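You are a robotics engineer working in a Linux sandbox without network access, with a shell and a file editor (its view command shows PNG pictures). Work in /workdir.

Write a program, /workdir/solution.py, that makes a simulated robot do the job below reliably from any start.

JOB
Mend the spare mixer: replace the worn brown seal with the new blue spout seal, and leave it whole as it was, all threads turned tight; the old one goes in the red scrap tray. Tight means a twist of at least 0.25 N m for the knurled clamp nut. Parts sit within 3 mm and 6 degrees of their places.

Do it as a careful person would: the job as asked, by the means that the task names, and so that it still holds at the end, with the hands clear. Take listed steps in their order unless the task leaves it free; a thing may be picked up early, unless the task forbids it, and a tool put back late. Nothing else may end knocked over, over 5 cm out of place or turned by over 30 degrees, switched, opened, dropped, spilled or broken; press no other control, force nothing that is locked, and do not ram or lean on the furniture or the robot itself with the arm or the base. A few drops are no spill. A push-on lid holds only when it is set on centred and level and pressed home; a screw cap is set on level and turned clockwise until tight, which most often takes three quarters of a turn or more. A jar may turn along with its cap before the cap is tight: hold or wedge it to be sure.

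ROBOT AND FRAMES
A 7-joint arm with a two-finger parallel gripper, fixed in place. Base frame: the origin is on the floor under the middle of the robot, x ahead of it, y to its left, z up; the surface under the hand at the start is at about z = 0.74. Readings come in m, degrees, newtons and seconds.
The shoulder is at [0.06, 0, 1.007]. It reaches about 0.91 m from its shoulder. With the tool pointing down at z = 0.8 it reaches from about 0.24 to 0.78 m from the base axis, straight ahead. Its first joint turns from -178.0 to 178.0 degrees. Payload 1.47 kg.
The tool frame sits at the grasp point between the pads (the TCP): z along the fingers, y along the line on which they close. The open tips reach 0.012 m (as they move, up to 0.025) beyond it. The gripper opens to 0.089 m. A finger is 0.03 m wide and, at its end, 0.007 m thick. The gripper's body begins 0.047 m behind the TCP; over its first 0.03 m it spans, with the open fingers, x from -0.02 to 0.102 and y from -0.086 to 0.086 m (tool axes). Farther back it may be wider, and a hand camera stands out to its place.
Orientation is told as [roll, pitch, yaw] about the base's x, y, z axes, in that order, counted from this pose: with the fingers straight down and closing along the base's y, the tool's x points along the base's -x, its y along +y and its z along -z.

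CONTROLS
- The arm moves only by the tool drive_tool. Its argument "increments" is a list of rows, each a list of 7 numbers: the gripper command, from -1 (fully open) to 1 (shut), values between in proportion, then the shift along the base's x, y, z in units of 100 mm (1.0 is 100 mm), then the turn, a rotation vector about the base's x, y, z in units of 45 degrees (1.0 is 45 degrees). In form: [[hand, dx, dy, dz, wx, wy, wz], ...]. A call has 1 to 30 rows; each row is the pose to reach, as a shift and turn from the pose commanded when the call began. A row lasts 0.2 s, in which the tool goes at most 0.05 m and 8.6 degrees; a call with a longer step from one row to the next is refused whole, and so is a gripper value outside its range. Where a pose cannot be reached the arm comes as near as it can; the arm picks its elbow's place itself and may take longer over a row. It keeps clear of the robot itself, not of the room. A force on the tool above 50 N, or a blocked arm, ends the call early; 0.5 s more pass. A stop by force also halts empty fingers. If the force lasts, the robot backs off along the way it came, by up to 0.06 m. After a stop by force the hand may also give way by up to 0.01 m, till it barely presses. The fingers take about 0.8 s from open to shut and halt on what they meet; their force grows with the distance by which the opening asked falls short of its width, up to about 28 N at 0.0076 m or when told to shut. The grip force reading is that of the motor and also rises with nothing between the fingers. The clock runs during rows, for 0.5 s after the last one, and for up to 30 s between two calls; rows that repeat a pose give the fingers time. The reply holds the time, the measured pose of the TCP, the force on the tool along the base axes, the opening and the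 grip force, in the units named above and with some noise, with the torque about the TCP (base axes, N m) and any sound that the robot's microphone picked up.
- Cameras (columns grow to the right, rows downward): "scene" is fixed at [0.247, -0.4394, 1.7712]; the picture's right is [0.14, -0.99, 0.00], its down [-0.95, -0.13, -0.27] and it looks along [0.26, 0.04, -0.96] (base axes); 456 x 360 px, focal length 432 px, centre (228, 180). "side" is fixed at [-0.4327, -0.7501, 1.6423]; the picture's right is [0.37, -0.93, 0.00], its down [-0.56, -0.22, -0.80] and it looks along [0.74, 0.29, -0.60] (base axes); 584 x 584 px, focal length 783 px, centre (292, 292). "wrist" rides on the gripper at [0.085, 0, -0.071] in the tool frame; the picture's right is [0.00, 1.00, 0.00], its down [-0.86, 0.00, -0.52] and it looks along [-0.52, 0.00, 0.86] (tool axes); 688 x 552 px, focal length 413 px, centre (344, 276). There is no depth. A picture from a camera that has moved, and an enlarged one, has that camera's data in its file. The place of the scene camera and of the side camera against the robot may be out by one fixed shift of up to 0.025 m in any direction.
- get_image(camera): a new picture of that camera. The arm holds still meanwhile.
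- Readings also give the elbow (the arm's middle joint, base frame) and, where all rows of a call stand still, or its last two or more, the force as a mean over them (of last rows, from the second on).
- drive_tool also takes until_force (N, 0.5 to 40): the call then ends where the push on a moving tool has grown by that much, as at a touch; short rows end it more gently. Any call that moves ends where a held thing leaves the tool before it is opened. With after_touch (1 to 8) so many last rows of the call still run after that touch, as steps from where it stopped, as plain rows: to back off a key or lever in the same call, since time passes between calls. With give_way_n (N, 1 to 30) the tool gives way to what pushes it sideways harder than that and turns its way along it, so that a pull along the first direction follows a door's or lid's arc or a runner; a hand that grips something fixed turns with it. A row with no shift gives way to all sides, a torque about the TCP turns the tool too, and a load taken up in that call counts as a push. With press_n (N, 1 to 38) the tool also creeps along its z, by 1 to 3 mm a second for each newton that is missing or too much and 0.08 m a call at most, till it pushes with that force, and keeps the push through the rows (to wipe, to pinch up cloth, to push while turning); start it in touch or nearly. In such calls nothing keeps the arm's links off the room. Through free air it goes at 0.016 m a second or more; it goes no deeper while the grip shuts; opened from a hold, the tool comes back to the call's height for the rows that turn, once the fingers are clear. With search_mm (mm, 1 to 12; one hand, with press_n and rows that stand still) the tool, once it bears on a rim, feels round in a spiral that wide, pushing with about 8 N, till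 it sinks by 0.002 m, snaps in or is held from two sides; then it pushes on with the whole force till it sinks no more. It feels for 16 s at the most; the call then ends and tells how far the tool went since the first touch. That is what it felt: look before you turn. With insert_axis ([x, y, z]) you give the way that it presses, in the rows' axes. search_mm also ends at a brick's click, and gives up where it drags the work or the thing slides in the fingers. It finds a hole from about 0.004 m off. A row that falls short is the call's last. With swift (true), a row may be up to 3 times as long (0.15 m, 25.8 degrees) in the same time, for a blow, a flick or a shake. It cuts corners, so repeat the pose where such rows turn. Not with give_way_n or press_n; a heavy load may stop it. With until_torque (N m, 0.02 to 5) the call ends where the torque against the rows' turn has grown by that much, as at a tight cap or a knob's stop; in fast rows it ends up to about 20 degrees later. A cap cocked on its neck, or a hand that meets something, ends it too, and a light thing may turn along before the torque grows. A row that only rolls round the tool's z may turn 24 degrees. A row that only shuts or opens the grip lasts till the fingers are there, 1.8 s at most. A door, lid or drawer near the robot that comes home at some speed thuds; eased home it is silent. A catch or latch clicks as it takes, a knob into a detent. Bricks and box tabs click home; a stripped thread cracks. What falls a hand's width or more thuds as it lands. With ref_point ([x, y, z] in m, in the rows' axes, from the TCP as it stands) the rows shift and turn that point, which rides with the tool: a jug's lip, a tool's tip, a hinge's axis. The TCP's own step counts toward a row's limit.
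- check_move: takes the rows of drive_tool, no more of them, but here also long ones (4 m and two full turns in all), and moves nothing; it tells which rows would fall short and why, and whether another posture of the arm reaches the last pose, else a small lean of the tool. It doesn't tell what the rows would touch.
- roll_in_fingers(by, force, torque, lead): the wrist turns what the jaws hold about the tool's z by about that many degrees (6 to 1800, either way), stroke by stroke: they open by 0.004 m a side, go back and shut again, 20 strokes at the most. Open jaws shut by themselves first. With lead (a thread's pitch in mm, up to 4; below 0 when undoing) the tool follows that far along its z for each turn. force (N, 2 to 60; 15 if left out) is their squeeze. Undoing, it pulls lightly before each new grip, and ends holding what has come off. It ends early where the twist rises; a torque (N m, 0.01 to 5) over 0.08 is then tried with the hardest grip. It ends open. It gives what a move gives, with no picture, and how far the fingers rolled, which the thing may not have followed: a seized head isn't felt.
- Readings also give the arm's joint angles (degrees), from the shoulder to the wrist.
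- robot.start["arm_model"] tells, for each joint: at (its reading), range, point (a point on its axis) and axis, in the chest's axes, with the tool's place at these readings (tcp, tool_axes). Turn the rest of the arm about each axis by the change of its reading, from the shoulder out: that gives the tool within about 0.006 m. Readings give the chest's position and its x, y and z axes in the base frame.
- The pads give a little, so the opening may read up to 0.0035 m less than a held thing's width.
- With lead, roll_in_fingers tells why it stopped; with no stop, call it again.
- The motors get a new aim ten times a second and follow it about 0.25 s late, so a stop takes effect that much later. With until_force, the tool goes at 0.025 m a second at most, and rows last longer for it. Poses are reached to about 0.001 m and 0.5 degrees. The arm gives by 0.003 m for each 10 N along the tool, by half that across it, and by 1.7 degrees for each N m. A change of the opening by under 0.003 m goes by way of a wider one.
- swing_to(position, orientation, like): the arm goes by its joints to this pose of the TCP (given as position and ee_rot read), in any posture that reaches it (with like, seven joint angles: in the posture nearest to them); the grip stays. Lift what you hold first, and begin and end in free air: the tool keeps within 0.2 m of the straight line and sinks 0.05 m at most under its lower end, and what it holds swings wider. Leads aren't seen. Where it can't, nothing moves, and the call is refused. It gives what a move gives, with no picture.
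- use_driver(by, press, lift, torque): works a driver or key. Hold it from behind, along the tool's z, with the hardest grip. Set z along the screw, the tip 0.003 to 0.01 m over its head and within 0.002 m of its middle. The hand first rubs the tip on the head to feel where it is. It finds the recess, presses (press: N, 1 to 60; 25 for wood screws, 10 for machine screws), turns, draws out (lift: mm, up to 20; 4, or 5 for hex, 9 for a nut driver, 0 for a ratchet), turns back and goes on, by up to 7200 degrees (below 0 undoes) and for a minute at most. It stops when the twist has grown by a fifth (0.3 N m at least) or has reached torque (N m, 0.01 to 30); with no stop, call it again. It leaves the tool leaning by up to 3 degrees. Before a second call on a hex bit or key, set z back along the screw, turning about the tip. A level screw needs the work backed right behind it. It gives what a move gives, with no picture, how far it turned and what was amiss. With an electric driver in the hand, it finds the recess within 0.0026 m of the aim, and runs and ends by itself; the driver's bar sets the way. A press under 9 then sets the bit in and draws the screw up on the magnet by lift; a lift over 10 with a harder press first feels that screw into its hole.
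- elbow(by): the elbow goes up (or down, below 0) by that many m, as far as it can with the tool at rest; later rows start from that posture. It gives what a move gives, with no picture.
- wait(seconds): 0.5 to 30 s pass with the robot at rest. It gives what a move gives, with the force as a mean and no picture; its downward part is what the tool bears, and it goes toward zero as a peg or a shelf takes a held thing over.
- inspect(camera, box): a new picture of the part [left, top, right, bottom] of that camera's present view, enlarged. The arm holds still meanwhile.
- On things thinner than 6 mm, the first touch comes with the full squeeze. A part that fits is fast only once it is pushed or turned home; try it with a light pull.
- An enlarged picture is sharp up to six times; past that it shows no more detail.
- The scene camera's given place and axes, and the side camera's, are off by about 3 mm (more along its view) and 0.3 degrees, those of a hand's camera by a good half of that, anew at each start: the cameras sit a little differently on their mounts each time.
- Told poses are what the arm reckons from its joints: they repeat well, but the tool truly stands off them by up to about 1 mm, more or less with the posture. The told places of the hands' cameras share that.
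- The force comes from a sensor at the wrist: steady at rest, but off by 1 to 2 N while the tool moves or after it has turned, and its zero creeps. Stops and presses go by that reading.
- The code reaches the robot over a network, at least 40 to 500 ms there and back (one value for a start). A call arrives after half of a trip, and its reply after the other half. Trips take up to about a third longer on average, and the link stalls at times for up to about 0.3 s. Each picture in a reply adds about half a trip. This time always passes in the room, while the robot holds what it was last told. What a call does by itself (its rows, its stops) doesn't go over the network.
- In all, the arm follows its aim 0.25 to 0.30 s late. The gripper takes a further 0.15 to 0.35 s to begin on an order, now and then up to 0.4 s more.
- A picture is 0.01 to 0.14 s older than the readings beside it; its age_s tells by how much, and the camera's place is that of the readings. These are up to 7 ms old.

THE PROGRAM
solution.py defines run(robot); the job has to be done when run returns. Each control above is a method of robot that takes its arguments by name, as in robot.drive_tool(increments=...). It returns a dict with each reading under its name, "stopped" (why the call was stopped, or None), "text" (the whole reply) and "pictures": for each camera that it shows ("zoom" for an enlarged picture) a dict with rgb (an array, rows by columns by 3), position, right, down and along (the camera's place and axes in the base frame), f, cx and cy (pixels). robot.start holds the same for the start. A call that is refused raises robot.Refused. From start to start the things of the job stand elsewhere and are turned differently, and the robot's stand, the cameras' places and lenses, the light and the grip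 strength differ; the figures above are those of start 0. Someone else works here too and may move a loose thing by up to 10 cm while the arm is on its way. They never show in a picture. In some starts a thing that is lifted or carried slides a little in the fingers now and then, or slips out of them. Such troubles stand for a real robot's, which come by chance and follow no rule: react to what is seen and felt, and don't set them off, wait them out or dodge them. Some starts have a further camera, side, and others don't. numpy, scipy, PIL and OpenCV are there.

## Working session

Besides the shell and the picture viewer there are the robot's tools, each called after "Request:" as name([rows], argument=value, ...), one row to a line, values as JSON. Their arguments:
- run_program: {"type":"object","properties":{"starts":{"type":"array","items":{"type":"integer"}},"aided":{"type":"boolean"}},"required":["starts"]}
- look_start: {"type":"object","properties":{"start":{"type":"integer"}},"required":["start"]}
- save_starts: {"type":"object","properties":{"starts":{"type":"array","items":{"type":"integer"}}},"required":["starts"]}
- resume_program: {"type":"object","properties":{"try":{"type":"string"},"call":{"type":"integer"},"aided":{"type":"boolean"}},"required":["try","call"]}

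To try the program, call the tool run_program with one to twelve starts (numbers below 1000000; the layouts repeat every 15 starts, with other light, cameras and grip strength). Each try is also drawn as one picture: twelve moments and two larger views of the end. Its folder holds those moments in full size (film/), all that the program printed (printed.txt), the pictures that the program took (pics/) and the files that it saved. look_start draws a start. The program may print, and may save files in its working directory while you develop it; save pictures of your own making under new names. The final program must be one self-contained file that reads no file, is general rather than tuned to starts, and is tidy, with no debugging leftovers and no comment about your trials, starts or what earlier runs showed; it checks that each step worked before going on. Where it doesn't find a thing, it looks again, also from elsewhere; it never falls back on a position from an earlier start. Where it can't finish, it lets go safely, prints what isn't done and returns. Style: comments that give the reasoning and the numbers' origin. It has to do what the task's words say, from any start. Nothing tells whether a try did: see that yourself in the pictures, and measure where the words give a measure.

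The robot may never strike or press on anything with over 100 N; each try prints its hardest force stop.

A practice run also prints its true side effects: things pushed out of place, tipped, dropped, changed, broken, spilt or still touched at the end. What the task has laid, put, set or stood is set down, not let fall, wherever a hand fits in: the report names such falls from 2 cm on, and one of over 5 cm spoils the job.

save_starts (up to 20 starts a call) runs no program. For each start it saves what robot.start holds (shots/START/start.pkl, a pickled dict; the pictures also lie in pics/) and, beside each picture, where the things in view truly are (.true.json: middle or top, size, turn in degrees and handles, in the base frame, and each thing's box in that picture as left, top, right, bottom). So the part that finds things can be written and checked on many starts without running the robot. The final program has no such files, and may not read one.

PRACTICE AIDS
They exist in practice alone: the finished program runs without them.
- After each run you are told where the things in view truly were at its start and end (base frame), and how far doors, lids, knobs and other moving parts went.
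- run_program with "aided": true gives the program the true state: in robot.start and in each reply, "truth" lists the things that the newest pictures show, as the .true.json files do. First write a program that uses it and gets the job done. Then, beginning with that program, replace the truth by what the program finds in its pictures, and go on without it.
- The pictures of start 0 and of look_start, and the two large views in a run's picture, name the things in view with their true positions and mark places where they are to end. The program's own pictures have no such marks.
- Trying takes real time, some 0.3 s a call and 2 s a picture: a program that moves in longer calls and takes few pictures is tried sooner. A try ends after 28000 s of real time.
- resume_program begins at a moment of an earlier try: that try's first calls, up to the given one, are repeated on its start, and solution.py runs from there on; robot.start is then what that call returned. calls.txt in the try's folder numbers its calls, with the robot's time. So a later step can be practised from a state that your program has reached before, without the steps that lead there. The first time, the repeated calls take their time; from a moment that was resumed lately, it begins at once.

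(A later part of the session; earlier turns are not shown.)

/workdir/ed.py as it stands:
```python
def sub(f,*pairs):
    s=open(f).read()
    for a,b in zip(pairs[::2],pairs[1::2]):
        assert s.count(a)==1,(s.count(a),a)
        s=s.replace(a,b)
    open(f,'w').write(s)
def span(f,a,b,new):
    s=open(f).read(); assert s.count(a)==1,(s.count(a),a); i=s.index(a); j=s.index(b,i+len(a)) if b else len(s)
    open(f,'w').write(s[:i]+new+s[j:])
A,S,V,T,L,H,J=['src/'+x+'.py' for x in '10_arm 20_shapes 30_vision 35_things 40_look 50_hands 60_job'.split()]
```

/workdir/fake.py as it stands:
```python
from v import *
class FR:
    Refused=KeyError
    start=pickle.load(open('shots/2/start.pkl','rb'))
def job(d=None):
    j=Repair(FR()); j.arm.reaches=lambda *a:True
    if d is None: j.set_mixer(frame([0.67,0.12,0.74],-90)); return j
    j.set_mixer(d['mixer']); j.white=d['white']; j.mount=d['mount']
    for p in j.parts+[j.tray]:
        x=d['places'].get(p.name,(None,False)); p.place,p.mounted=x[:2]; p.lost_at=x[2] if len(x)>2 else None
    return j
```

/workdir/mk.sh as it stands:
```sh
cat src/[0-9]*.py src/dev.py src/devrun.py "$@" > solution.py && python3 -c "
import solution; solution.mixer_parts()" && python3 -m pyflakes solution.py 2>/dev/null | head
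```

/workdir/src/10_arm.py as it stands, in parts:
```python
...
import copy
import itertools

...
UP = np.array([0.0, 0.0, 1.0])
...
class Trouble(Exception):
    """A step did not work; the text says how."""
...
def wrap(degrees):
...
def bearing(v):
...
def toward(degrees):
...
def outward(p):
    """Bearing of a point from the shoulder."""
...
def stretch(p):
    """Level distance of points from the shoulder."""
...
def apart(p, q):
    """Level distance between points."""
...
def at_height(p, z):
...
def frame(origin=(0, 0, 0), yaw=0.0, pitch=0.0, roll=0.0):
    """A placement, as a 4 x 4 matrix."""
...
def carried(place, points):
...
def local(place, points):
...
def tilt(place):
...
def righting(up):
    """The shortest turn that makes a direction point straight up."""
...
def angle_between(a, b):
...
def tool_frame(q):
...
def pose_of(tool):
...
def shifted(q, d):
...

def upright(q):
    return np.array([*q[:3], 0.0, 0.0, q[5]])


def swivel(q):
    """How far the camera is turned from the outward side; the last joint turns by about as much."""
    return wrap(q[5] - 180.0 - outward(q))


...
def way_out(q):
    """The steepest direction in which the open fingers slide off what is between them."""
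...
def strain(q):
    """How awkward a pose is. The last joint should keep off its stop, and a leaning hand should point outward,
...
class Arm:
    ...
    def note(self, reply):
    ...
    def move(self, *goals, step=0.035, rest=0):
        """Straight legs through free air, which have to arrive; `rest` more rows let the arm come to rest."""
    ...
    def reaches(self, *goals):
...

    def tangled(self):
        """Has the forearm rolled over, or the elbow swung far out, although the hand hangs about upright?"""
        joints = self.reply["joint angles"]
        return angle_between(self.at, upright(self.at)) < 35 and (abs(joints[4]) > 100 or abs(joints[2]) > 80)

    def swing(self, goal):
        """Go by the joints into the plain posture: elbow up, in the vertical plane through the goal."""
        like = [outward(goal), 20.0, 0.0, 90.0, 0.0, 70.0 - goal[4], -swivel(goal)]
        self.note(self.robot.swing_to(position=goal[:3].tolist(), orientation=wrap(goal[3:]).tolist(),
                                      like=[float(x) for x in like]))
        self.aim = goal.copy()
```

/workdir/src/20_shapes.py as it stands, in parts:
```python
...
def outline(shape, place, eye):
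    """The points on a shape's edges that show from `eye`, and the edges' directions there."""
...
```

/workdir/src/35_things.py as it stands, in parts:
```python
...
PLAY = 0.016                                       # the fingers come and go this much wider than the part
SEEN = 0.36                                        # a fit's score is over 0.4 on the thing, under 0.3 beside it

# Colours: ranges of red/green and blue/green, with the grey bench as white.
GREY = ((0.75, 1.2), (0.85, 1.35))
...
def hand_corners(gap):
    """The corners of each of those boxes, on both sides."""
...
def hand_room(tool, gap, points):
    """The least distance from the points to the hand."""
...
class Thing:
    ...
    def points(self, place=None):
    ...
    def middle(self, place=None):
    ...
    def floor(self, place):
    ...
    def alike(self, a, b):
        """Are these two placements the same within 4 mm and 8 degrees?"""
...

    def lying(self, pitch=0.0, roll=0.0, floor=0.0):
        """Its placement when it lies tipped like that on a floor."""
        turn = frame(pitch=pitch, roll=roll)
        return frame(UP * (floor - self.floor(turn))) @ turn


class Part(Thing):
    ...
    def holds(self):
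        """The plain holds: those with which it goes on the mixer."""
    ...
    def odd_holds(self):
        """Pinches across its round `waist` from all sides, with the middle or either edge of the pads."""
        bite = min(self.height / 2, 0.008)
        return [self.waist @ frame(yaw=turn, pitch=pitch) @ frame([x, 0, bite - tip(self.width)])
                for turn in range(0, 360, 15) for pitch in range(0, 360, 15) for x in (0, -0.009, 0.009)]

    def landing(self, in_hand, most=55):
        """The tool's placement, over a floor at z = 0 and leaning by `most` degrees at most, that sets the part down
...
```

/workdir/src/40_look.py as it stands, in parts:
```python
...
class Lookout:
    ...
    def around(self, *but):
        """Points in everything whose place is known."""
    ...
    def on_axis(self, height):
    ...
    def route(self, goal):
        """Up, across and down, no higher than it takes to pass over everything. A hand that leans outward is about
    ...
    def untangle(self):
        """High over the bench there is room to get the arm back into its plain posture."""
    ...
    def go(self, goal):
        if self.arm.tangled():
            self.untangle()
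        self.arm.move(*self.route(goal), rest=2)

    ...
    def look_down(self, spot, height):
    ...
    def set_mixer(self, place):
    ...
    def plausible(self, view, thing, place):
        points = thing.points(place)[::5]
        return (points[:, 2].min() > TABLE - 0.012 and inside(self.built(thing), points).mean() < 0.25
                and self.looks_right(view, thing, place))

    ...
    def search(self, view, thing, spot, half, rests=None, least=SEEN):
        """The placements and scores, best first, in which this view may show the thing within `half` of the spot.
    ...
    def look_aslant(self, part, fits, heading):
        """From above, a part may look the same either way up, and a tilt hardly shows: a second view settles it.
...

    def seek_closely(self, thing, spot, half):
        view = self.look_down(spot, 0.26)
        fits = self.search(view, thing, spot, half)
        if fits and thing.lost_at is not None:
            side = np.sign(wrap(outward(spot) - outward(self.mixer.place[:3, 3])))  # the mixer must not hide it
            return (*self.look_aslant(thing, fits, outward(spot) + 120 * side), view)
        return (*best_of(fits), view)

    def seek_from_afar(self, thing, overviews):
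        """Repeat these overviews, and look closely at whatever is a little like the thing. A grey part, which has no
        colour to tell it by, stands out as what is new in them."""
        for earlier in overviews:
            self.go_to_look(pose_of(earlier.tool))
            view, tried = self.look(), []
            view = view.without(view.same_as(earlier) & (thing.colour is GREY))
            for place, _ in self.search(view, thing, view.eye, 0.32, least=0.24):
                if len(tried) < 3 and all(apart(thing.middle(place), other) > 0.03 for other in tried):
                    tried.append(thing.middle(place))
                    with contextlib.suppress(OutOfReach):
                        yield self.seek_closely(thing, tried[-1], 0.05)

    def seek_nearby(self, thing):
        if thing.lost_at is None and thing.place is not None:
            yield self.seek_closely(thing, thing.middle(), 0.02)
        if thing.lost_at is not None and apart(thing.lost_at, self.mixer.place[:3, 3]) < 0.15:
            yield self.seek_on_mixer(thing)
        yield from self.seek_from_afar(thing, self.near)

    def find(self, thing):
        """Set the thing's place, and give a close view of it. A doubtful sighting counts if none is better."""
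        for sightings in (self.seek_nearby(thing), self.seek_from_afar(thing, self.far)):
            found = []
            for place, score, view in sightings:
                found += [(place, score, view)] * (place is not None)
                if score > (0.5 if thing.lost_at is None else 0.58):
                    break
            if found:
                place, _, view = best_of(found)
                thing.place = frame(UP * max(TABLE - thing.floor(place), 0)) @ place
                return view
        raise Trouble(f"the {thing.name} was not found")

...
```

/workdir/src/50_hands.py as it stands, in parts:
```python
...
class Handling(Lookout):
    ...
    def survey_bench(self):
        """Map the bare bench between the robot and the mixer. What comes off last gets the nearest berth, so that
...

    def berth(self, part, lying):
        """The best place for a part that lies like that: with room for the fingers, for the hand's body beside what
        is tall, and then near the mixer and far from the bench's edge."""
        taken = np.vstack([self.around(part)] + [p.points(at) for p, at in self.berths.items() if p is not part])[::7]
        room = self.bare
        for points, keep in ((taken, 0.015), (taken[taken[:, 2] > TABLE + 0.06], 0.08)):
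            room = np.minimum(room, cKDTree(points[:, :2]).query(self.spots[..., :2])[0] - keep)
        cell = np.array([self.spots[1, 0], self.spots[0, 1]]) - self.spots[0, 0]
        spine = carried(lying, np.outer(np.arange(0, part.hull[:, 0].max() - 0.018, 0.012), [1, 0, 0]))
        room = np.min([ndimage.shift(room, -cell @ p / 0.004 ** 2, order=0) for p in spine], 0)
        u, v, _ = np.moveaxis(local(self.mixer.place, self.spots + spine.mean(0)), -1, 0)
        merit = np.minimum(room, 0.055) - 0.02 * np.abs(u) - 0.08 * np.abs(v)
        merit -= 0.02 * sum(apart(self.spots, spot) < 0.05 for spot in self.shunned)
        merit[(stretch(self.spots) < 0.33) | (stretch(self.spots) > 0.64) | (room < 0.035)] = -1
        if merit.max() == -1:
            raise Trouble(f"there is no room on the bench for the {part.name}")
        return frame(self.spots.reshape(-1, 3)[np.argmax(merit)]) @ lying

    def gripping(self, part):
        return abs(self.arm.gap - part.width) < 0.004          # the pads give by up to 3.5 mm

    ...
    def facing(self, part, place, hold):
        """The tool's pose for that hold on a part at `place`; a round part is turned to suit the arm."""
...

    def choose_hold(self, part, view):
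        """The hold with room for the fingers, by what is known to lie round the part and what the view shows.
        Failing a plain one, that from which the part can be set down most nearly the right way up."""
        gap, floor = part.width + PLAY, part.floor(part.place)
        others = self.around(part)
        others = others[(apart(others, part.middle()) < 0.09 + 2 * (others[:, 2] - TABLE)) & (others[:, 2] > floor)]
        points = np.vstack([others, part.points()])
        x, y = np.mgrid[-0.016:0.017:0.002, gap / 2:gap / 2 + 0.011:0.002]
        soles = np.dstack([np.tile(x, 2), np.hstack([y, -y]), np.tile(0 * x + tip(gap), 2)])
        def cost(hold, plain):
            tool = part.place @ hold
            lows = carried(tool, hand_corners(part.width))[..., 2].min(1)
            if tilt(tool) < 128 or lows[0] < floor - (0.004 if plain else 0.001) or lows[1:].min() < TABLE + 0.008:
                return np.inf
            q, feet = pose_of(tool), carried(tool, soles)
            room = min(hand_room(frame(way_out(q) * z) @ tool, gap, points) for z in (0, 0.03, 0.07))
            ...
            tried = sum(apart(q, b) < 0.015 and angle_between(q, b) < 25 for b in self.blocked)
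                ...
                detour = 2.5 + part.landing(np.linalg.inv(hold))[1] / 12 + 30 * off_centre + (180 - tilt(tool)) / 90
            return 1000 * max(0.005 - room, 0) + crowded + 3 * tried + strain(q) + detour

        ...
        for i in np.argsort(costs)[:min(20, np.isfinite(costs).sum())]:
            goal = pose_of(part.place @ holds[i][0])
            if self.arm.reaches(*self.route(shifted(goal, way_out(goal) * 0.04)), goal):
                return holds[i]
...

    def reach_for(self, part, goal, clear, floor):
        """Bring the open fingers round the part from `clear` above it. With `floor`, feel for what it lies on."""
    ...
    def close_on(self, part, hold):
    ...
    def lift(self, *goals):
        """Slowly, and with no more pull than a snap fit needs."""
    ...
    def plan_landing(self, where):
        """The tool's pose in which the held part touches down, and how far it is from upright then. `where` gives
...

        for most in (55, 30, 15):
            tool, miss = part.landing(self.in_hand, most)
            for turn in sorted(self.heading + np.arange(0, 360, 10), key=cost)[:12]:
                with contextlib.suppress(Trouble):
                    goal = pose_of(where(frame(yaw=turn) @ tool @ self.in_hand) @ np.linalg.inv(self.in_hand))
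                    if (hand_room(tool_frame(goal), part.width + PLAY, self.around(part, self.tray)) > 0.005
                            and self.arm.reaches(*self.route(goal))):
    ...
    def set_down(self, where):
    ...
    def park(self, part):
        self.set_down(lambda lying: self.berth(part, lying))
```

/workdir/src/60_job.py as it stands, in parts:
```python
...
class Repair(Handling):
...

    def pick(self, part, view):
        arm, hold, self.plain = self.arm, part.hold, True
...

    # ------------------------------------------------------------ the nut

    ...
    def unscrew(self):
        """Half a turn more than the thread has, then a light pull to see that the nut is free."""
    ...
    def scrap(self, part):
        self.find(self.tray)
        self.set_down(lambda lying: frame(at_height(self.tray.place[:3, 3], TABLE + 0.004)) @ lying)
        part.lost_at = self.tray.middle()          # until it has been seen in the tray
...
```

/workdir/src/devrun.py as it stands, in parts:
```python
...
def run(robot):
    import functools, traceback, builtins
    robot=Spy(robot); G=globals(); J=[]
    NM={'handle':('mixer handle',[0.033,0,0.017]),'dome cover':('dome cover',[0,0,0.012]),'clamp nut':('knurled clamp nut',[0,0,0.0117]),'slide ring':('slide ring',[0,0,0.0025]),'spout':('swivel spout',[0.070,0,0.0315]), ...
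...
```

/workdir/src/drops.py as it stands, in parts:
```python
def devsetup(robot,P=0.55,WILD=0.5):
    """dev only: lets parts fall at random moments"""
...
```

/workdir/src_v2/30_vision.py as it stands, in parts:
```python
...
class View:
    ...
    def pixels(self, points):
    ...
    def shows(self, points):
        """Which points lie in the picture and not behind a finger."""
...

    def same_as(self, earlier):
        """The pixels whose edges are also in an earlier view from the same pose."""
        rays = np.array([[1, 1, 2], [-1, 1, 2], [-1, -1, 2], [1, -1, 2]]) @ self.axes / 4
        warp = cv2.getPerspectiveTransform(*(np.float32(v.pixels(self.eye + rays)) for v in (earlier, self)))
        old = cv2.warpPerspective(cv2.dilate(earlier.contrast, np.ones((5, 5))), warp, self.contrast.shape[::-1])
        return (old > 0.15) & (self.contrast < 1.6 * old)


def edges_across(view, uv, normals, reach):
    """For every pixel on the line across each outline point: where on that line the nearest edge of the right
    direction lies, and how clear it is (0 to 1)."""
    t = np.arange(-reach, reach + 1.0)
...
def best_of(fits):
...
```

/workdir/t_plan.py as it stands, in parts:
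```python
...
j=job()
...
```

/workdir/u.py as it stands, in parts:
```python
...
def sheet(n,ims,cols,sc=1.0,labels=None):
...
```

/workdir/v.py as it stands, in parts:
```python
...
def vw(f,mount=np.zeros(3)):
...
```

View /workdir/pics/a.png

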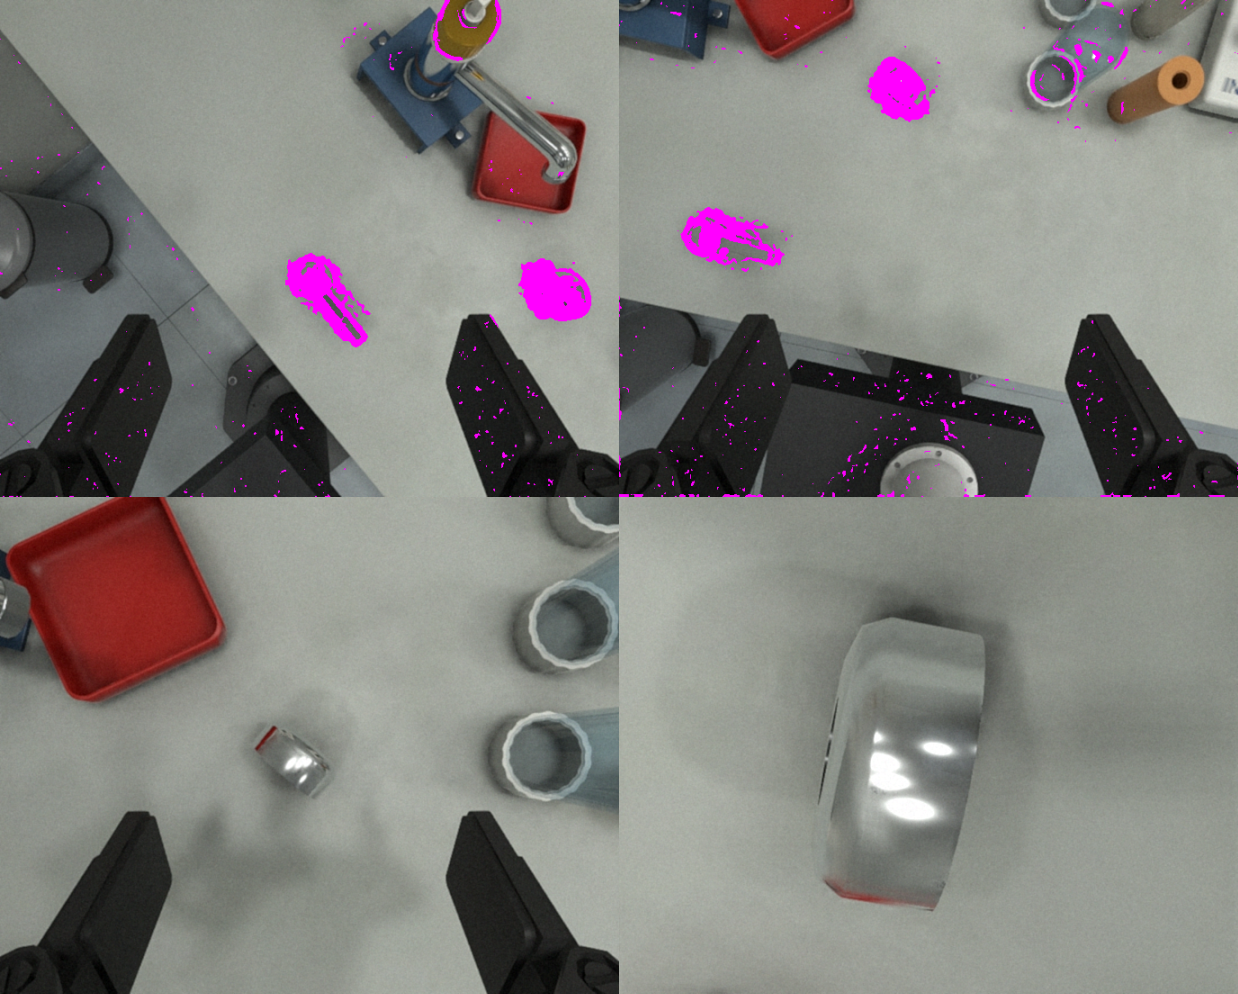

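```bash
cd /workdir && grep -h "LOOK_ASLANT" runs/030*/log.txt | grep ERR | sed -E 's/.*ASLANT (\w+).*tilt ([0-9.]+) yaw.*ERR (\[[^]]*\]) truetilt ([0-9]+).*best ([0-9.]+).*/\1 tt\4 \2 \3 \5/' | sort | awk '{k=$1$2; if(n[k]++<3) printf "%s; ", $0}' | fold -w 200; echo; for d in runs/030*; do grep -B9 -m1 surveybench $d/log.txt | grep -c "out of reach"; done | tr '\n' ' '; grep -B12 -m1 surveybench runs/030_start6/log.txt | sed -E 's/ F\[[^]]*\] M\[[^]]*\]//' | grep -v image| cut -c1-260
```

```text
blue tt0 0.0 [0.4 -0.2 -1.9] 0.73; blue tt0 0.2 [1.0 -0.5 -2.1] 0.74; blue tt0 0.3 [1.1 -0.4 -2.2] 0.77; blue tt180 0.6 [-0.8 -1.0 -1.9] 0.80; blue tt37 36.8 [0.7 -0.2 -2.4] 0.70; blue tt37 37.5 [1.0 
-0.8 -2.5] 0.69; blue tt37 38.1 [1.3 -0.3 -1.4] 0.68; blue tt39 39.9 [1.0 -1.0 -2.5] 0.64; blue tt40 40.6 [0.7 -0.5 -2.3] 0.64; blue tt41 41.3 [0.7 -1.1 -2.1] 0.67; blue tt8 9.2 [0.3 -0.3 -1.7] 0.65; 
clamp tt0 0.0 [0.2 -0.5 -1.0] 0.76; clamp tt0 0.2 [-0.7 -0.3 -1.6] 0.71; clamp tt0 0.4 [0.6 0.5 -1.9] 0.69; clamp tt10 10.3 [-0.0 -1.0 -2.0] 0.71; clamp tt40 40.5 [-0.9 0.0 -1.6] 0.69; clamp tt40 40.9
 [-1.1 -0.2 -1.6] 0.69; clamp tt90 90.8 [0.7 -1.5 -3.3] 0.75; dome tt0 0.3 [-0.3 0.0 -2.1] 0.63; dome tt0 0.3 [0.4 -0.3 -2.4] 0.66; dome tt0 0.4 [0.8 0.2 -1.6] 0.66; dome tt180 178.6 [-0.5 1.4 -2.8] 0
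.69; dome tt180 178.6 [0.8 1.8 -4.0] 0.64; dome tt180 178.7 [-0.4 1.3 -2.7] 0.69; dome tt90 8.1 [35.8 -161.9 -1.4] 0.45; dome tt90 89.0 [-4.6 -1.5 2.5] 0.44; dome tt90 89.1 [-4.9 -2.8 4.6] 0.43; handl
e tt0 0.7 [-0.4 0.8 -1.1] 0.59; handle tt0 1.1 [-0.5 0.2 -0.6] 0.66; handle tt0 1.2 [-0.4 -0.1 -0.3] 0.65; handle tt174 173.8 [-0.3 -0.9 0.1] 0.63; handle tt174 174.3 [-0.2 0.3 -0.8] 0.56; handle tt17
4 174.3 [0.0 0.1 -0.6] 0.55; handle tt90 87.8 [2.3 0.2 -5.5] 0.48; handle tt90 89.9 [-0.7 -0.8 3.1] 0.47; handle tt90 90.1 [-0.9 -0.6 3.0] 0.49; slide tt0 0.3 [-0.2 -0.2 -0.6] 0.67; slide tt0 0.5 [-0.
1 -0.8 -0.4] 0.67; slide tt0 18.3 [103.5 -214.6 122.1] 0.40; slide tt180 0.8 [-0.7 -0.2 -1.2] 0.67; slide tt180 17.8 [-97.0 -157.9 122.5] 0.40; slide tt180 4.0 [-0.1 -1.0 2.1] 0.68; slide tt2 1.1 [-0.
0 0.1 0.4] 0.67; spout tt10 10.2 [-0.6 0.4 -1.4] 0.62; spout tt10 9.0 [-0.6 -0.1 0.9] 0.65; spout tt10 9.0 [-1.2 0.4 0.6] 0.69; spout tt24 17.1 [-1.2 -1.3 5.4] 0.40; spout tt24 23.4 [-0.3 0.6 0.7] 0.6
1; spout tt24 23.4 [0.1 1.3 0.1] 0.57; spout tt32 31.3 [0.2 0.4 0.1] 0.69; spout tt92 82.6 [-0.9 0.1 -5.1] 0.42; spout tt92 91.8 [-0.1 -0.9 -2.6] 0.42; spout tt92 91.9 [-0.2 -1.3 -5.0] 0.47; 
0 0 0 0 1 0 0 0 1 0     SURVEY_MIXER  True [0.5695 0.4204] H 90.3 mount [2.0 0.0 -1.0] sc 0.68
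    SEARCH blue seal at [0.6059, 0.6252, 0.7403] tilt 0.0 yaw 90.0 ERR [1.9 8.2 -15.7] truetilt 0 yaw -88.0 all 0:0.62 0:0.61 sc 0.62
    SEARCH scrap tray at [0.6066, 0.2744, 0.7391] tilt 0.0 yaw 129.8 ERR [-2.4 -0.6 -0.9] truetilt 0 yaw -140.0 all 0:0.52 sc 0.62
9 go<go_to_look<look_down t35.5 [0.3924,0.5722,1.0397] [0.0,0.2,-106.8] g0.0888/0.1 J[57,2,18,-1,105,-13] ['out of reach,approached as far as the arm can: row 10 (row 10: the arm is stretched; short by 0.023 m and 2.0 degrees)']
10 go<go_to_look<look_down t39.3 [0.5305,0.5139,1.0688] [0.1,48.7,-132.4] g0.0888/0.1 J[15,-5,105,4,12,-3] 
12 go<go_to_look<look_down t43.1 [0.596,0.2067,1.0747] [-0.1,30.8,-159.1] g0.0888/0.1 J[-3,-18,115,-2,37,1] 
14 go<go_to_look<look_down t46.7 [0.3812,0.0713,1.0807] [-0.2,23.0,-167.4] g0.0888/0.1 J[-51,-13,145,-15,62,13] 
16 go<go_to_look<look_down t50.3 [0.3267,0.3306,1.0849] [0.1,30.9,-129.0] g0.0888/0.0 J[-34,-4,140,-4,43,3] 
```

```bash
cd /workdir && python3 - <<'E'
from ed import *
span(A,"def upright(q):","def swivel(",'''def upright(q):
    """The pose with the fingers straight down. Above the shoulder that reaches less far, so there it is drawn in."""
    back = max(stretch(q) - 0.60, 0) * (q[2] > 1.02)
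    return np.array([*(q[:3] - back * toward(outward(q))), 0.0, 0.0, q[5]])


''')
span(A,"    def tangled(self):","    def swing(",'''    def lift_elbow(self):
        """The elbow drifts sideways with time, which uses up the wrist's range: bring it back up."""
        if abs((np.array(self.reply["elbow"]) - self.at[:3]) @ toward(outward(self.at) + 90)) > 0.12:
            self.note(self.robot.elbow(by=0.3))

    def tangled(self):
        """Has the forearm rolled over although the hand hangs about upright?"""
        return angle_between(self.at, upright(self.at)) < 35 and abs(self.reply["joint angles"][4]) > 100

''')
sub(L,"""        if self.arm.tangled():
            self.untangle()
        self.arm.move(""","""        with contextlib.suppress(self.robot.Refused):
            self.arm.lift_elbow()
            if self.arm.tangled():
                self.untangle()
        self.arm.move(""",
"""        points = thing.points(place)[::5]
        return (points[:, 2].min() > TABLE - 0.012 and""","""        points = thing.points(place)[::5] + UP * 0.003         # a picture tells heights no better than that
        return (points[:, 2].min() > TABLE - 0.009 and""")
span(L,"    def seek_closely(","    def seek_from_afar(",'''    def seek_closely(self, thing, spot, half):
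        """From above; what has fallen also from either side, first from that where the mixer cannot hide it."""
        view = self.look_down(spot, 0.26)
        if thing.lost_at is None:
            yield (*best_of(self.search(view, thing, spot, half)), view)
        elif fits := self.search(view, thing, spot, half, least=GLIMPSED):
            side = np.copysign(135, wrap(outward(spot) - outward(self.mixer.place[:3, 3])))
            for turn in (side, -side):
                yield (*self.look_aslant(thing, fits, outward(spot) + turn), view)

''')
sub(L,"0.32, least=0.24)","0.32, least=GLIMPSED)",
"yield self.seek_closely(thing, tried[-1], 0.05)","yield from self.seek_closely(thing, tried[-1], 0.04)",
"yield self.seek_closely(thing, thing.middle(), 0.02)","yield from self.seek_closely(thing, thing.middle(), 0.02)",
"thing.place = frame(UP * max(TABLE - thing.floor(place), 0)) @ place","thing.place = thing.settled(place)")
sub(T,"""under 0.3 beside it
""","""under 0.3 beside it
GLIMPSED = 0.24                                    # a score that is worth a closer look
""",
"""    def lying(self""",'''    def settled(self, place):
        """What seems within 8 degrees of lying flat does lie flat, and what seems near the table lies on it."""
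        flat = frame(place[:3, 3], bearing(place[:, 0])) @ frame(-self.rests[0][:3, 3]) @ self.rests[0]
        if self.alike(place, flat):
            place = frame(self.middle(place) - self.middle(flat)) @ flat
        above = self.floor(place) - TABLE
        return frame(-UP * above * (above < 0.003)) @ place

    def lying(self''',
"for pitch in range(0, 360, 15) for x","for pitch in range(0, 360, 10) for x")
span(V,"    def same_as(","def edges_across",'''    def same_as(self, earlier):
        """The pixels away from any patch of edges that an earlier view from the same pose lacks."""
        rays = np.array([[1, 1, 2], [-1, 1, 2], [-1, -1, 2], [1, -1, 2]]) @ self.axes / 4
        warp = cv2.getPerspectiveTransform(*(np.float32(v.pixels(self.eye + rays)) for v in (earlier, self)))
        old = cv2.warpPerspective(cv2.dilate(earlier.contrast, np.ones((5, 5))), warp, self.contrast.shape[::-1])
        patches, _ = ndimage.label(self.contrast > np.maximum(1.6 * old, 0.15))
        large = np.bincount(patches.ravel()) > 200             # pixels: a third of the thin slide ring
        return ~ndimage.binary_dilation(large[patches] & (patches > 0), iterations=6)


''')
# the way up belongs to the choice of a hold
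sub(H,"def choose_hold(self, part, view):","def choose_hold(self, part, view, lifts):",
"""        Failing a plain one, that from which the part can be set down most nearly the right way up.\"\"\"""",
"""        Failing a plain one, that from which the part can be set down most nearly the right way up. The arm also
        has to manage the `lifts`, the moves that take the part away.\"\"\"""",
"""            return 1000 * max(0.005 - room, 0) + crowded + 3 * tried + strain(q) + detour""",
"""            awkward = max(strain(q), strain(pose_of(lifts[-1] @ tool)))
            return 1000 * max(0.005 - room, 0) + crowded + 3 * tried + awkward + detour""",
"""            goal = pose_of(part.place @ holds[i][0])
            if self.arm.reaches(*self.route(shifted(goal, way_out(goal) * 0.04)), goal):""",
"""            goal, *away = (pose_of(move @ part.place @ holds[i][0]) for move in (frame(), *lifts))
            if self.arm.reaches(*self.route(shifted(goal, way_out(goal) * 0.04)), goal, *away):""")
span(J,"    def pick(self","    # ------------------------------------------------------------ the nut",'''    def lifts_off_stem(self, part):
        """The moves that take a part off over the stem. Askew, it could hook the loose cartridge: level it first."""
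        level = righting(part.place[:3, 2]) @ part.place
        level[:3, 3] = at_height(self.mixer.place[:3, 3], part.place[2, 3] + 0.0005 * tilt(part.place))
        levelling = level @ np.linalg.inv(part.place)
        return [levelling, frame(UP * max(TABLE + STEM_TOP + 0.012 - level[2, 3], 0.005)) @ levelling]

    def pick(self, part, view):
        arm, hold, self.plain = self.arm, part.hold, True
        height = part.place[2, 3] - TABLE
        threaded = height > 0.06 and apart(part.place[:3, 3], self.mixer.place[:3, 3]) < 0.025
        guided = threaded and height < part.entry - 0.003 and tilt(part.place) < 12
        if guided:                                 # the mixer holds it level and on its axis
            height = part.seat if height < part.seat + 0.006 else height
            part.place = frame(self.on_axis(height)[:3, 3], bearing(part.place[:, 0]))
        lifts = self.lifts_off_stem(part) if threaded else [frame(UP * 0.02)]
        if not guided:
            hold, self.plain = self.choose_hold(part, view, lifts)
        if not self.plain and tilt(part.place) < 15:
            self.shunned.append(part.place[:3, 3])
        goal = self.facing(part, part.place, hold) if guided else pose_of(part.place @ hold)
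        tall = np.ptp(carried(part.place, part.hull[part.hull[:, 0] < 0.1])[:, 2])
        self.reach_for(part, goal, max(tall, (STEM_TOP - height) * threaded) + 0.008, floor=not threaded)
        if part is self.nut and guided:
            self.unscrew()
        self.close_on(part, hold)
        self.lift(*(pose_of(move @ tool_frame(arm.aim)) for move in lifts))

''')
sub(H,"""        room = np.min([ndimage.shift(room, -cell @ p / 0.004 ** 2, order=0) for p in spine], 0)
""","""        needs = [(p, 0.0) for p in spine]
        if part is self.held:                      # a leaning hand comes near the bench too, but needs less room
            hand = carried(lying @ np.linalg.inv(self.in_hand), hand_corners(part.width)[2:].reshape(-1, 3))
            low = hand[hand[:, 2] < 0.04]
            needs += [((a + b) / 2, 0.025) for a, b in itertools.combinations_with_replacement(low, 2)]
        room = np.min([ndimage.shift(room, -cell @ p / 0.004 ** 2, order=0) + spare for p, spare in needs], 0)
""")
E
python3 --version; python3 t_plan.py | cut -c1-150; cat > t_x.py <<'E'
from fake import *
d=lp('runs/030_start14/p358_lookinhand-spout.pkl'); j=job(d)
v=vw(glob.glob('runs/030_start14/p*surveybench*')[0]); j.look_down=lambda *a:v
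pl={p:(p.place,p.mounted) for p in j.parts}
for p in j.parts[:6]: p.mounted=True
j.set_mixer(j.mixer.place); j.survey_bench()
for p in j.parts: p.place,p.mounted=pl[p]
j.held=j.spout; j.in_hand=d['in_hand']; j.arm.aim=np.array(d['at']); t=time.time()
g,m=j.plan_landing(lambda l:j.berth(j.spout,l)); print(g,m,time.time()-t)
# patch sizes of parts in overviews
import collections; R=collections.defaultdict(list)
for D in sorted(glob.glob('runs/030*')):
    fs=sorted(glob.glob(D+'/p*.pkl')); k=[i for i,f in enumerate(fs) if 'surveybench' in f][0]
    olds=[vw(f) for f in fs[:k+1] if 'surveymixer' not in f]; n=0
    for f in fs[k+1:][::3]:
        if '_find-' not in f: continue
        d=lp(f)
        if d['at'][2]<1.05 or n>6: continue
        v=vw(f); e=min(olds,key=lambda o:np.linalg.norm(o.eye-v.eye)); m=v.same_as(e); jj=job(v.d); n+=1
        cov=np.zeros_like(m)
        for p in jj.parts[:5]:
            if p.place is not None and not p.mounted and v.shows(p.points()).mean()>0.95 and p.name not in ('clamp nut',):
                uv=np.rint(v.pixels(outline(p.shape,p.place,v.eye)[0])).astype(int); R[p.name].append(1-m[uv[:,1].clip(0,551),uv[:,0].clip(0,687)].mean())
        R['area'].append(1-m.mean())
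for k,x in R.items(): print(k,len(x),np.round(np.percentile(x,[0,10,50,100]),3))
E
python3 t_x.py
```

```text
Python 3.13.15Traceback (most recent call last):
  File "/workdir/t_plan.py", line 11, in <module>
    h,pl=j.choose_hold(p,NV()); T,m=p.landing(np.linalg.inv(h))
         ~~~~~~~~~~~~~^^^^^^^^
TypeError: Handling.choose_hold() missing 1 required positional argument: 'lifts'
Traceback (most recent call last):
  File "/workdir/t_x.py", line 9, in <module>
    g,m=j.plan_landing(lambda l:j.berth(j.spout,l)); print(g,m,time.time()-t)
        ~~~~~~~~~~~~~~^^^^^^^^^^^^^^^^^^^^^^^^^^^^^
  File "src/50_hands.py", line 146, in plan_landing
    spot = where(frame(yaw=self.heading + 180) @ part.rests[0])[:3, 3]
           ~~~~~^^^^^^^^^^^^^^^^^^^^^^^^^^^^^^^^^^^^^^^^^^^^^^^
  File "/workdir/t_x.py", line 9, in <lambda>
    g,m=j.plan_landing(lambda l:j.berth(j.spout,l)); print(g,m,time.time()-t)
                                ~~~~~~~^^^^^^^^^^^
  File "src/50_hands.py", line 49, in berth
    raise Trouble(f"there is no room on the bench for the {part.name}")
v.Trouble: there is no room on the bench for the spout
```

```bash
cd /workdir && python3 - <<'E'
from ed import *
sub(H,"def berth(self, part, lying):","def berth(self, part, lying, tool=None):",
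"""        if part is self.held:                      # a leaning hand comes near the bench too, but needs less room
            hand = carried(lying @ np.linalg.inv(self.in_hand), hand_corners(part.width)[2:].reshape(-1, 3))
""","""        if tool is not None:                       # a leaning hand comes near the bench too, but needs less room
            hand = carried(tool, hand_corners(part.width)[2:].reshape(-1, 3))
""",
"""                    goal = pose_of(where(frame(yaw=turn) @ tool @ self.in_hand) @ np.linalg.inv(self.in_hand))
""","""                    turned = frame(yaw=turn) @ tool
                    goal = pose_of(where(turned @ self.in_hand, turned) @ np.linalg.inv(self.in_hand))
""",
"self.set_down(lambda lying: self.berth(part, lying))","self.set_down(functools.partial(self.berth, part))")
sub(J,"self.set_down(lambda lying: frame(","self.set_down(lambda lying, *_: frame(")
sub(A,"import itertools","import functools\nimport itertools")
E
sed -i 's/choose_hold(p,NV())/choose_hold(p,NV(),[frame(UP*.02)])/' t_plan.py; python3 t_plan.py | cut -c1-150; python3 t_x.py
```

```text
handle 0 o [  0   0 180]>[0 0] miss 0 tilt 0 | P [ 0  0 70]>[0 0] miss 0 tilt 0 | P [  0   0 180]>[0 0] miss 0 tilt 0 0.8s
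handle 90 o [ -7 -10  91]>[ 0 55] miss 40 tilt 25 | o [ -7 -10 161]>[ 0 55] miss 40 tilt 25 | o [ -7 -10 -89]>[ 0 55] miss 40 tilt 25 0.6s
handle 90 o [  7 -10 -91]>[ 0 55] miss 40 tilt 25 | o [-28  37 143]>[  0 -25] miss 25 tilt 25 | o [  7 -10  89]>[ 0 55] miss 40 tilt 25 0.5s
handle 174 o [ -2 -34 166]>[ 0 55] miss 85 tilt 85 | o [  2 -34 -96]>[ 0 55] miss 85 tilt 85 | o [  0  44 180]>[  0 -35] miss 95 tilt 95 1.5s
dome c 0 P [  0   0 -90]>[0 0] miss 0 tilt 0 | P [  0   0 -95]>[0 0] miss 0 tilt 0 | P [  0   0 -90]>[0 0] miss 0 tilt 0 0.6s
dome c 90 o [  0 -20 180]>[ 0 55] miss 15 tilt 15 | o [   0  -20 -110]>[ 0 55] miss 15 tilt 15 | o [  0  50 180]>[  0 -35] miss 5 tilt 5 0.7s
dome c 180 o [   0   50 -180]>[  0 -40] miss 90 tilt 90 | o [  0  50 175]>[  0 -40] miss 90 tilt 90 | o [  0  50 180]>[  0 -40] miss 90 tilt 90 2.2s
dome c 25 P [-25   0 -90]>[0 0] miss 0 tilt 0 | P [ -7 -24 -94]>[0 0] miss 0 tilt 0 | P [ 25   0 -90]>[0 0] miss 0 tilt 0 0.9s
dome c 155 o [ -8 -36 171]>[ 0 55] miss 65 tilt 65 | o [  7 -26 -99]>[ 0 55] miss 75 tilt 75 | o [  0  45 180]>[  0 -40] miss 70 tilt 70 1.4s
clamp  0 P [  0   0 -90]>[0 0] miss 0 tilt 0 | P [  0   0 -95]>[0 0] miss 0 tilt 0 | P [  0   0 -90]>[0 0] miss 0 tilt 0 0.9s
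clamp  90 o [  0 -20 180]>[ 0 55] miss 18 tilt 15 | o [   0  -20 -110]>[ 0 55] miss 18 tilt 15 | o [  0  50 180]>[  0 -35] miss 5 tilt 5 1.1s
clamp  180 o [  0 -30  45]>[ 0 55] miss 95 tilt 95 | o [  0 -30  40]>[ 0 55] miss 95 tilt 95 | o [  0 -30 -45]>[ 0 55] miss 95 tilt 95 1.9s
clamp  25 P [-25   0 -90]>[0 0] miss 0 tilt 0 | P [ -7 -24 -94]>[0 0] miss 0 tilt 0 | P [ 25   0 -90]>[0 0] miss 0 tilt 0 1.3s
clamp  155 o [ -8 -36 171]>[ 0 55] miss 65 tilt 65 | o [  7 -26 -99]>[ 0 55] miss 75 tilt 75 | o [  0  45 180]>[  0 -40] miss 70 tilt 70 2.0s
slide  0 P [  0   0 -90]>[0 0] miss 0 tilt 0 | P [  0   0 -95]>[0 0] miss 0 tilt 0 | P [  0   0 -90]>[0 0] miss 0 tilt 0 0.8s
slide  20 P [-20   0 -90]>[0 0] miss 0 tilt 0 | P [ -5 -19 -94]>[0 0] miss 0 tilt 0 | P [ 20   0 -90]>[0 0] miss 0 tilt 0 1.0s
slide  40 P [-23  34 -37]>[0 0] miss 0 tilt 0 | P [-12  38  51]>[0 0] miss 0 tilt 0 | P [  23   34 -143]>[0 0] miss 0 tilt 0 1.0s
slide  60 o [  0   0 180]>[ 0 55] miss 5 tilt 5 | o [   0    0 -110]>[ 0 55] miss 5 tilt 5 | o [  0  50 180]>[  0 -10] miss 0 tilt 0 0.9s
slide  90 o [  0 -20 180]>[ 0 55] miss 15 tilt 15 | o [   0  -20 -110]>[ 0 55] miss 15 tilt 15 | o [  0  50 180]>[  0 -35] miss 5 tilt 5 0.9s
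spout 10 o [  0   6 180]>[0 6] miss 0 tilt 10 | P [ 0 10 70]>[ 0 10] miss 0 tilt 10 | P [  0  10 180]>[ 0 10] miss 0 tilt 10 1.3s
spout 90 o [-29   4 159]>[50  8] miss 12 tilt 18 | o [29  5 54]>[-50   0] miss 15 tilt 19 | o [ 29   5 164]>[-50   0] miss 15 tilt 19 1.3s
spout 90 o [  29    4 -159]>[-50   8] miss 12 tilt 18 | o [ 29   4 -89]>[-50   8] miss 12 tilt 18 | o [ -29    5 -164]>[50  0] miss 15 tilt 19 1.3s
spout 172 o [-44  -1 173]>[43 14] miss 92 tilt 91 | o [  44   -1 -103]>[-43  14] miss 92 tilt 91 | o [  31   17 -175]>[-50   0] miss 103 tilt 97 1.5s
blue s 0 P [  0  45 180]>[ 0 45] miss 2 tilt 0 | P [  0  45 175]>[ 0 45] miss 2 tilt 0 | P [  0  45 180]>[ 0 45] miss 2 tilt 0 0.8s
blue s 20 P [  0  25 180]>[ 0 45] miss 2 tilt 0 | P [  16   30 -145]>[ 0 45] miss 2 tilt 0 | P [ 16  30 -35]>[ 0 45] miss 2 tilt 0 1.0s
blue s 40 P [  0   5 180]>[ 0 45] miss 2 tilt 0 | P [  19    9 -131]>[ 0 45] miss 2 tilt 0 | P [ 28  13 -31]>[ 0 45] miss 2 tilt 0 1.3s
blue s 60 P [  0 -15 180]>[ 0 45] miss 2 tilt 0 | P [   0  -15 -110]>[ 0 45] miss 2 tilt 0 | o [  0  50 180]>[  0 -10] miss 0 tilt 0 1.0s
blue s 90 o [  0 -20 180]>[ 0 55] miss 15 tilt 15 | o [   0  -20 -110]>[ 0 55] miss 15 tilt 15 | o [  0  50 180]>[  0 -35] miss 5 tilt 5 1.1sTraceback (most recent call last):
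  File "/workdir/t_x.py", line 9, in <module>
    g,m=j.plan_landing(lambda l:j.berth(j.spout,l)); print(g,m,time.time()-t)
        ~~~~~~~~~~~~~~^^^^^^^^^^^^^^^^^^^^^^^^^^^^^
  File "src/50_hands.py", line 158, in plan_landing
    goal = pose_of(where(turned @ self.in_hand, turned) @ np.linalg.inv(self.in_hand))
                   ~~~~~^^^^^^^^^^^^^^^^^^^^^^^^^^^^^^^
TypeError: <lambda>() takes 1 positional argument but 2 were given
```

```bash
cd /workdir && sed -i 's/lambda l:j.berth(j.spout,l)/lambda *l:j.berth(j.spout,*l)/' t_x.py; python3 t_x.py
```

```text
[  0.59399947   0.24604934   0.78542117 -29.62165188  -4.98092532
 110.58940256] 45.17587863630885 0.4205913543701172
area 57 [0.    0.015 0.038 0.096]
handle 31 [0.957 1.    1.    1.   ]
dome cover 26 [0.16  0.964 1.    1.   ]
slide ring 14 [1. 1. 1. 1.]
spout 5 [1. 1. 1. 1.]
```

```bash
cd /workdir && head -8 t_x.py > t_y.py && cat >> t_y.py <<'E'
p=j.spout
for most in (55,45,40):
    tool,miss=p.landing(j.in_hand,most); print(pose_of(tool).round(3),miss); o=[]
    for turn in j.heading+np.arange(0,360,20):
        t=frame(yaw=turn)@tool
        try:
            g=pose_of(j.berth(p,t@j.in_hand,t)@np.linalg.inv(j.in_hand)); o.append('%.0f:%.1f/%.0f'%(turn,strain(g),1000*hand_room(tool_frame(g),p.width+PLAY,j.around(p,j.tray))))
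        except Trouble: o.append('-')
    print(*o)
im=np.dstack([np.clip(j.bare*2500,0,255)]*3).astype(np.uint8)
def mark(P,c):
    l=local(j.mixer.place,P); near=np.sign(local(j.mixer.place,[0,0,0])[1]); i=((l[:,0]+.25)/.004).astype(int); k=(near*l[:,1]/.004).astype(int); ok=(i>=0)&(k>=0)&(i<im.shape[0])&(k<im.shape[1]); im[i[ok],k[ok]]=c
for q,at in j.berths.items(): mark(q.points(at),(0,0,255))
mark(j.around(p),(255,0,0))
sheet('a.png',[im.transpose(1,0,2)],1,4)
E
python3 t_y.py
```

```text
[ 0.000e+00  0.000e+00  4.500e-02 -5.000e+01  0.000e+00 -1.265e+00] 29.472751636872072
- - - - - - - - - - - - - - - - - -
[  0.      0.      0.046 -45.      0.     -1.528] 33.57171867792651
- - - - - - - - - - - - - - - - - -
[  0.      0.      0.043 -39.569  -6.409  -3.859] 35.234092261024685
- - - - - - - - - - - - - - - - - -
```

View /workdir/pics/a.png

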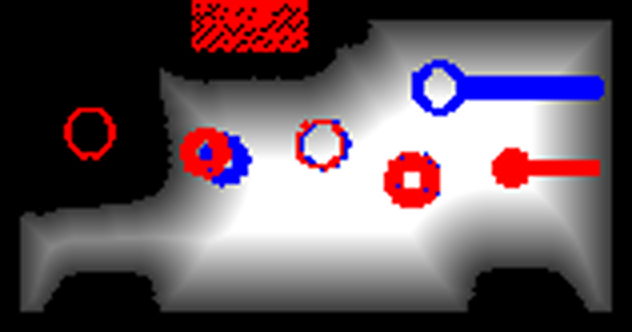

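```bash
cd /workdir && python3 - <<'E'
from ed import *
span(H,"    def berth(","    def gripping(",'''    def berth(self, part, lying, tool=None):
        """The best place for a part that lies like that: with room for the fingers, for the hand's body beside what
        is tall, and then near the mixer and far from the bench's edge. The `tool` that brings it has to fit too."""
        def least(grid, offsets):
            cell = np.array([self.spots[1, 0], self.spots[0, 1]]) - self.spots[0, 0]
            return np.min([ndimage.shift(grid, -cell @ p / 0.004 ** 2, order=0) for p in offsets], 0)

        there = self.around(part)[::7]
        taken = np.vstack([there] + [p.points(at)[::7] for p, at in self.berths.items() if p is not part])
        room = self.bare
        for points, keep in ((taken, 0.015), (taken[taken[:, 2] > TABLE + 0.06], 0.08)):
            room = np.minimum(room, cKDTree(points[:, :2]).query(self.spots[..., :2])[0] - keep)
        spine = carried(lying, np.outer(np.arange(0, part.hull[:, 0].max() - 0.018, 0.012), [1, 0, 0]))
        room = least(room, spine)
        free = (room > 0.035) & (stretch(self.spots) > 0.33) & (stretch(self.spots) < 0.64)
        if tool is not None:
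            hand = carried(tool, hand_corners(part.width).reshape(-1, 3))
            free &= least(self.bare, hand[hand[:, 2] < hand[:, 2].min() + 0.025]) > 0
        u, v, _ = local(self.mixer.place, self.spots[free] + spine.mean(0)).T
        merit = np.minimum(room[free], 0.055) - 0.02 * np.abs(u) - 0.08 * np.abs(v)
        merit -= 0.02 * sum(apart(self.spots[free], spot) < 0.05 for spot in self.shunned)
        for spot in self.spots[free][np.argsort(-merit)[::9]]:
            if tool is None or hand_room(frame(spot) @ tool, part.width + PLAY, there) > 0.008:
                return frame(spot) @ lying
        raise Trouble(f"there is no room on the bench for the {part.name}")

''')
E
time python3 t_y.py; python3 t_x.py | head -2
```

```text
[ 0.000e+00  0.000e+00  4.500e-02 -5.000e+01  0.000e+00 -1.265e+00] 29.472751636872072
- - - - - - - - 295:1.8/6 315:1.8/7 - - - - - - - -
[  0.      0.      0.046 -45.      0.     -1.528] 33.57171867792651
- - - - - - - - 295:1.5/14 315:1.5/5 335:1.5/7 - - - - - 455:0.2/7 -
[  0.      0.      0.043 -39.569  -6.409  -3.859] 35.234092261024685
- 155:0.5/9 - - - - - - 295:1.2/6 315:1.2/13 335:1.2/6 - - - - - - -
[  0.59398575   0.2630199    0.78542117 -29.62165188  -4.98092532
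 110.58940256] 45.17587863630885 0.24991774559020996
real	0m1.721s
user	0m2.301s
sys	0m0.132s
```

```bash
cd /workdir && python3 - <<'E'
from ed import *
sub(H,"for most in (55, 30, 15):","for most in (55, 45, 30, 15):","key=cost)[:12]:","key=cost)[:27]:")
E
python3 t_x.py | head -2; sed -i 's/P=0.55,WILD=0.5/P=0.5,WILD=0.3/' src/drops.py; sh mk.sh src/drops.py
```

```text
[  0.32814571   0.22320692   0.78501443 -50.           0.
 -46.21831634] 29.472751636872072 0.654132604598999
```

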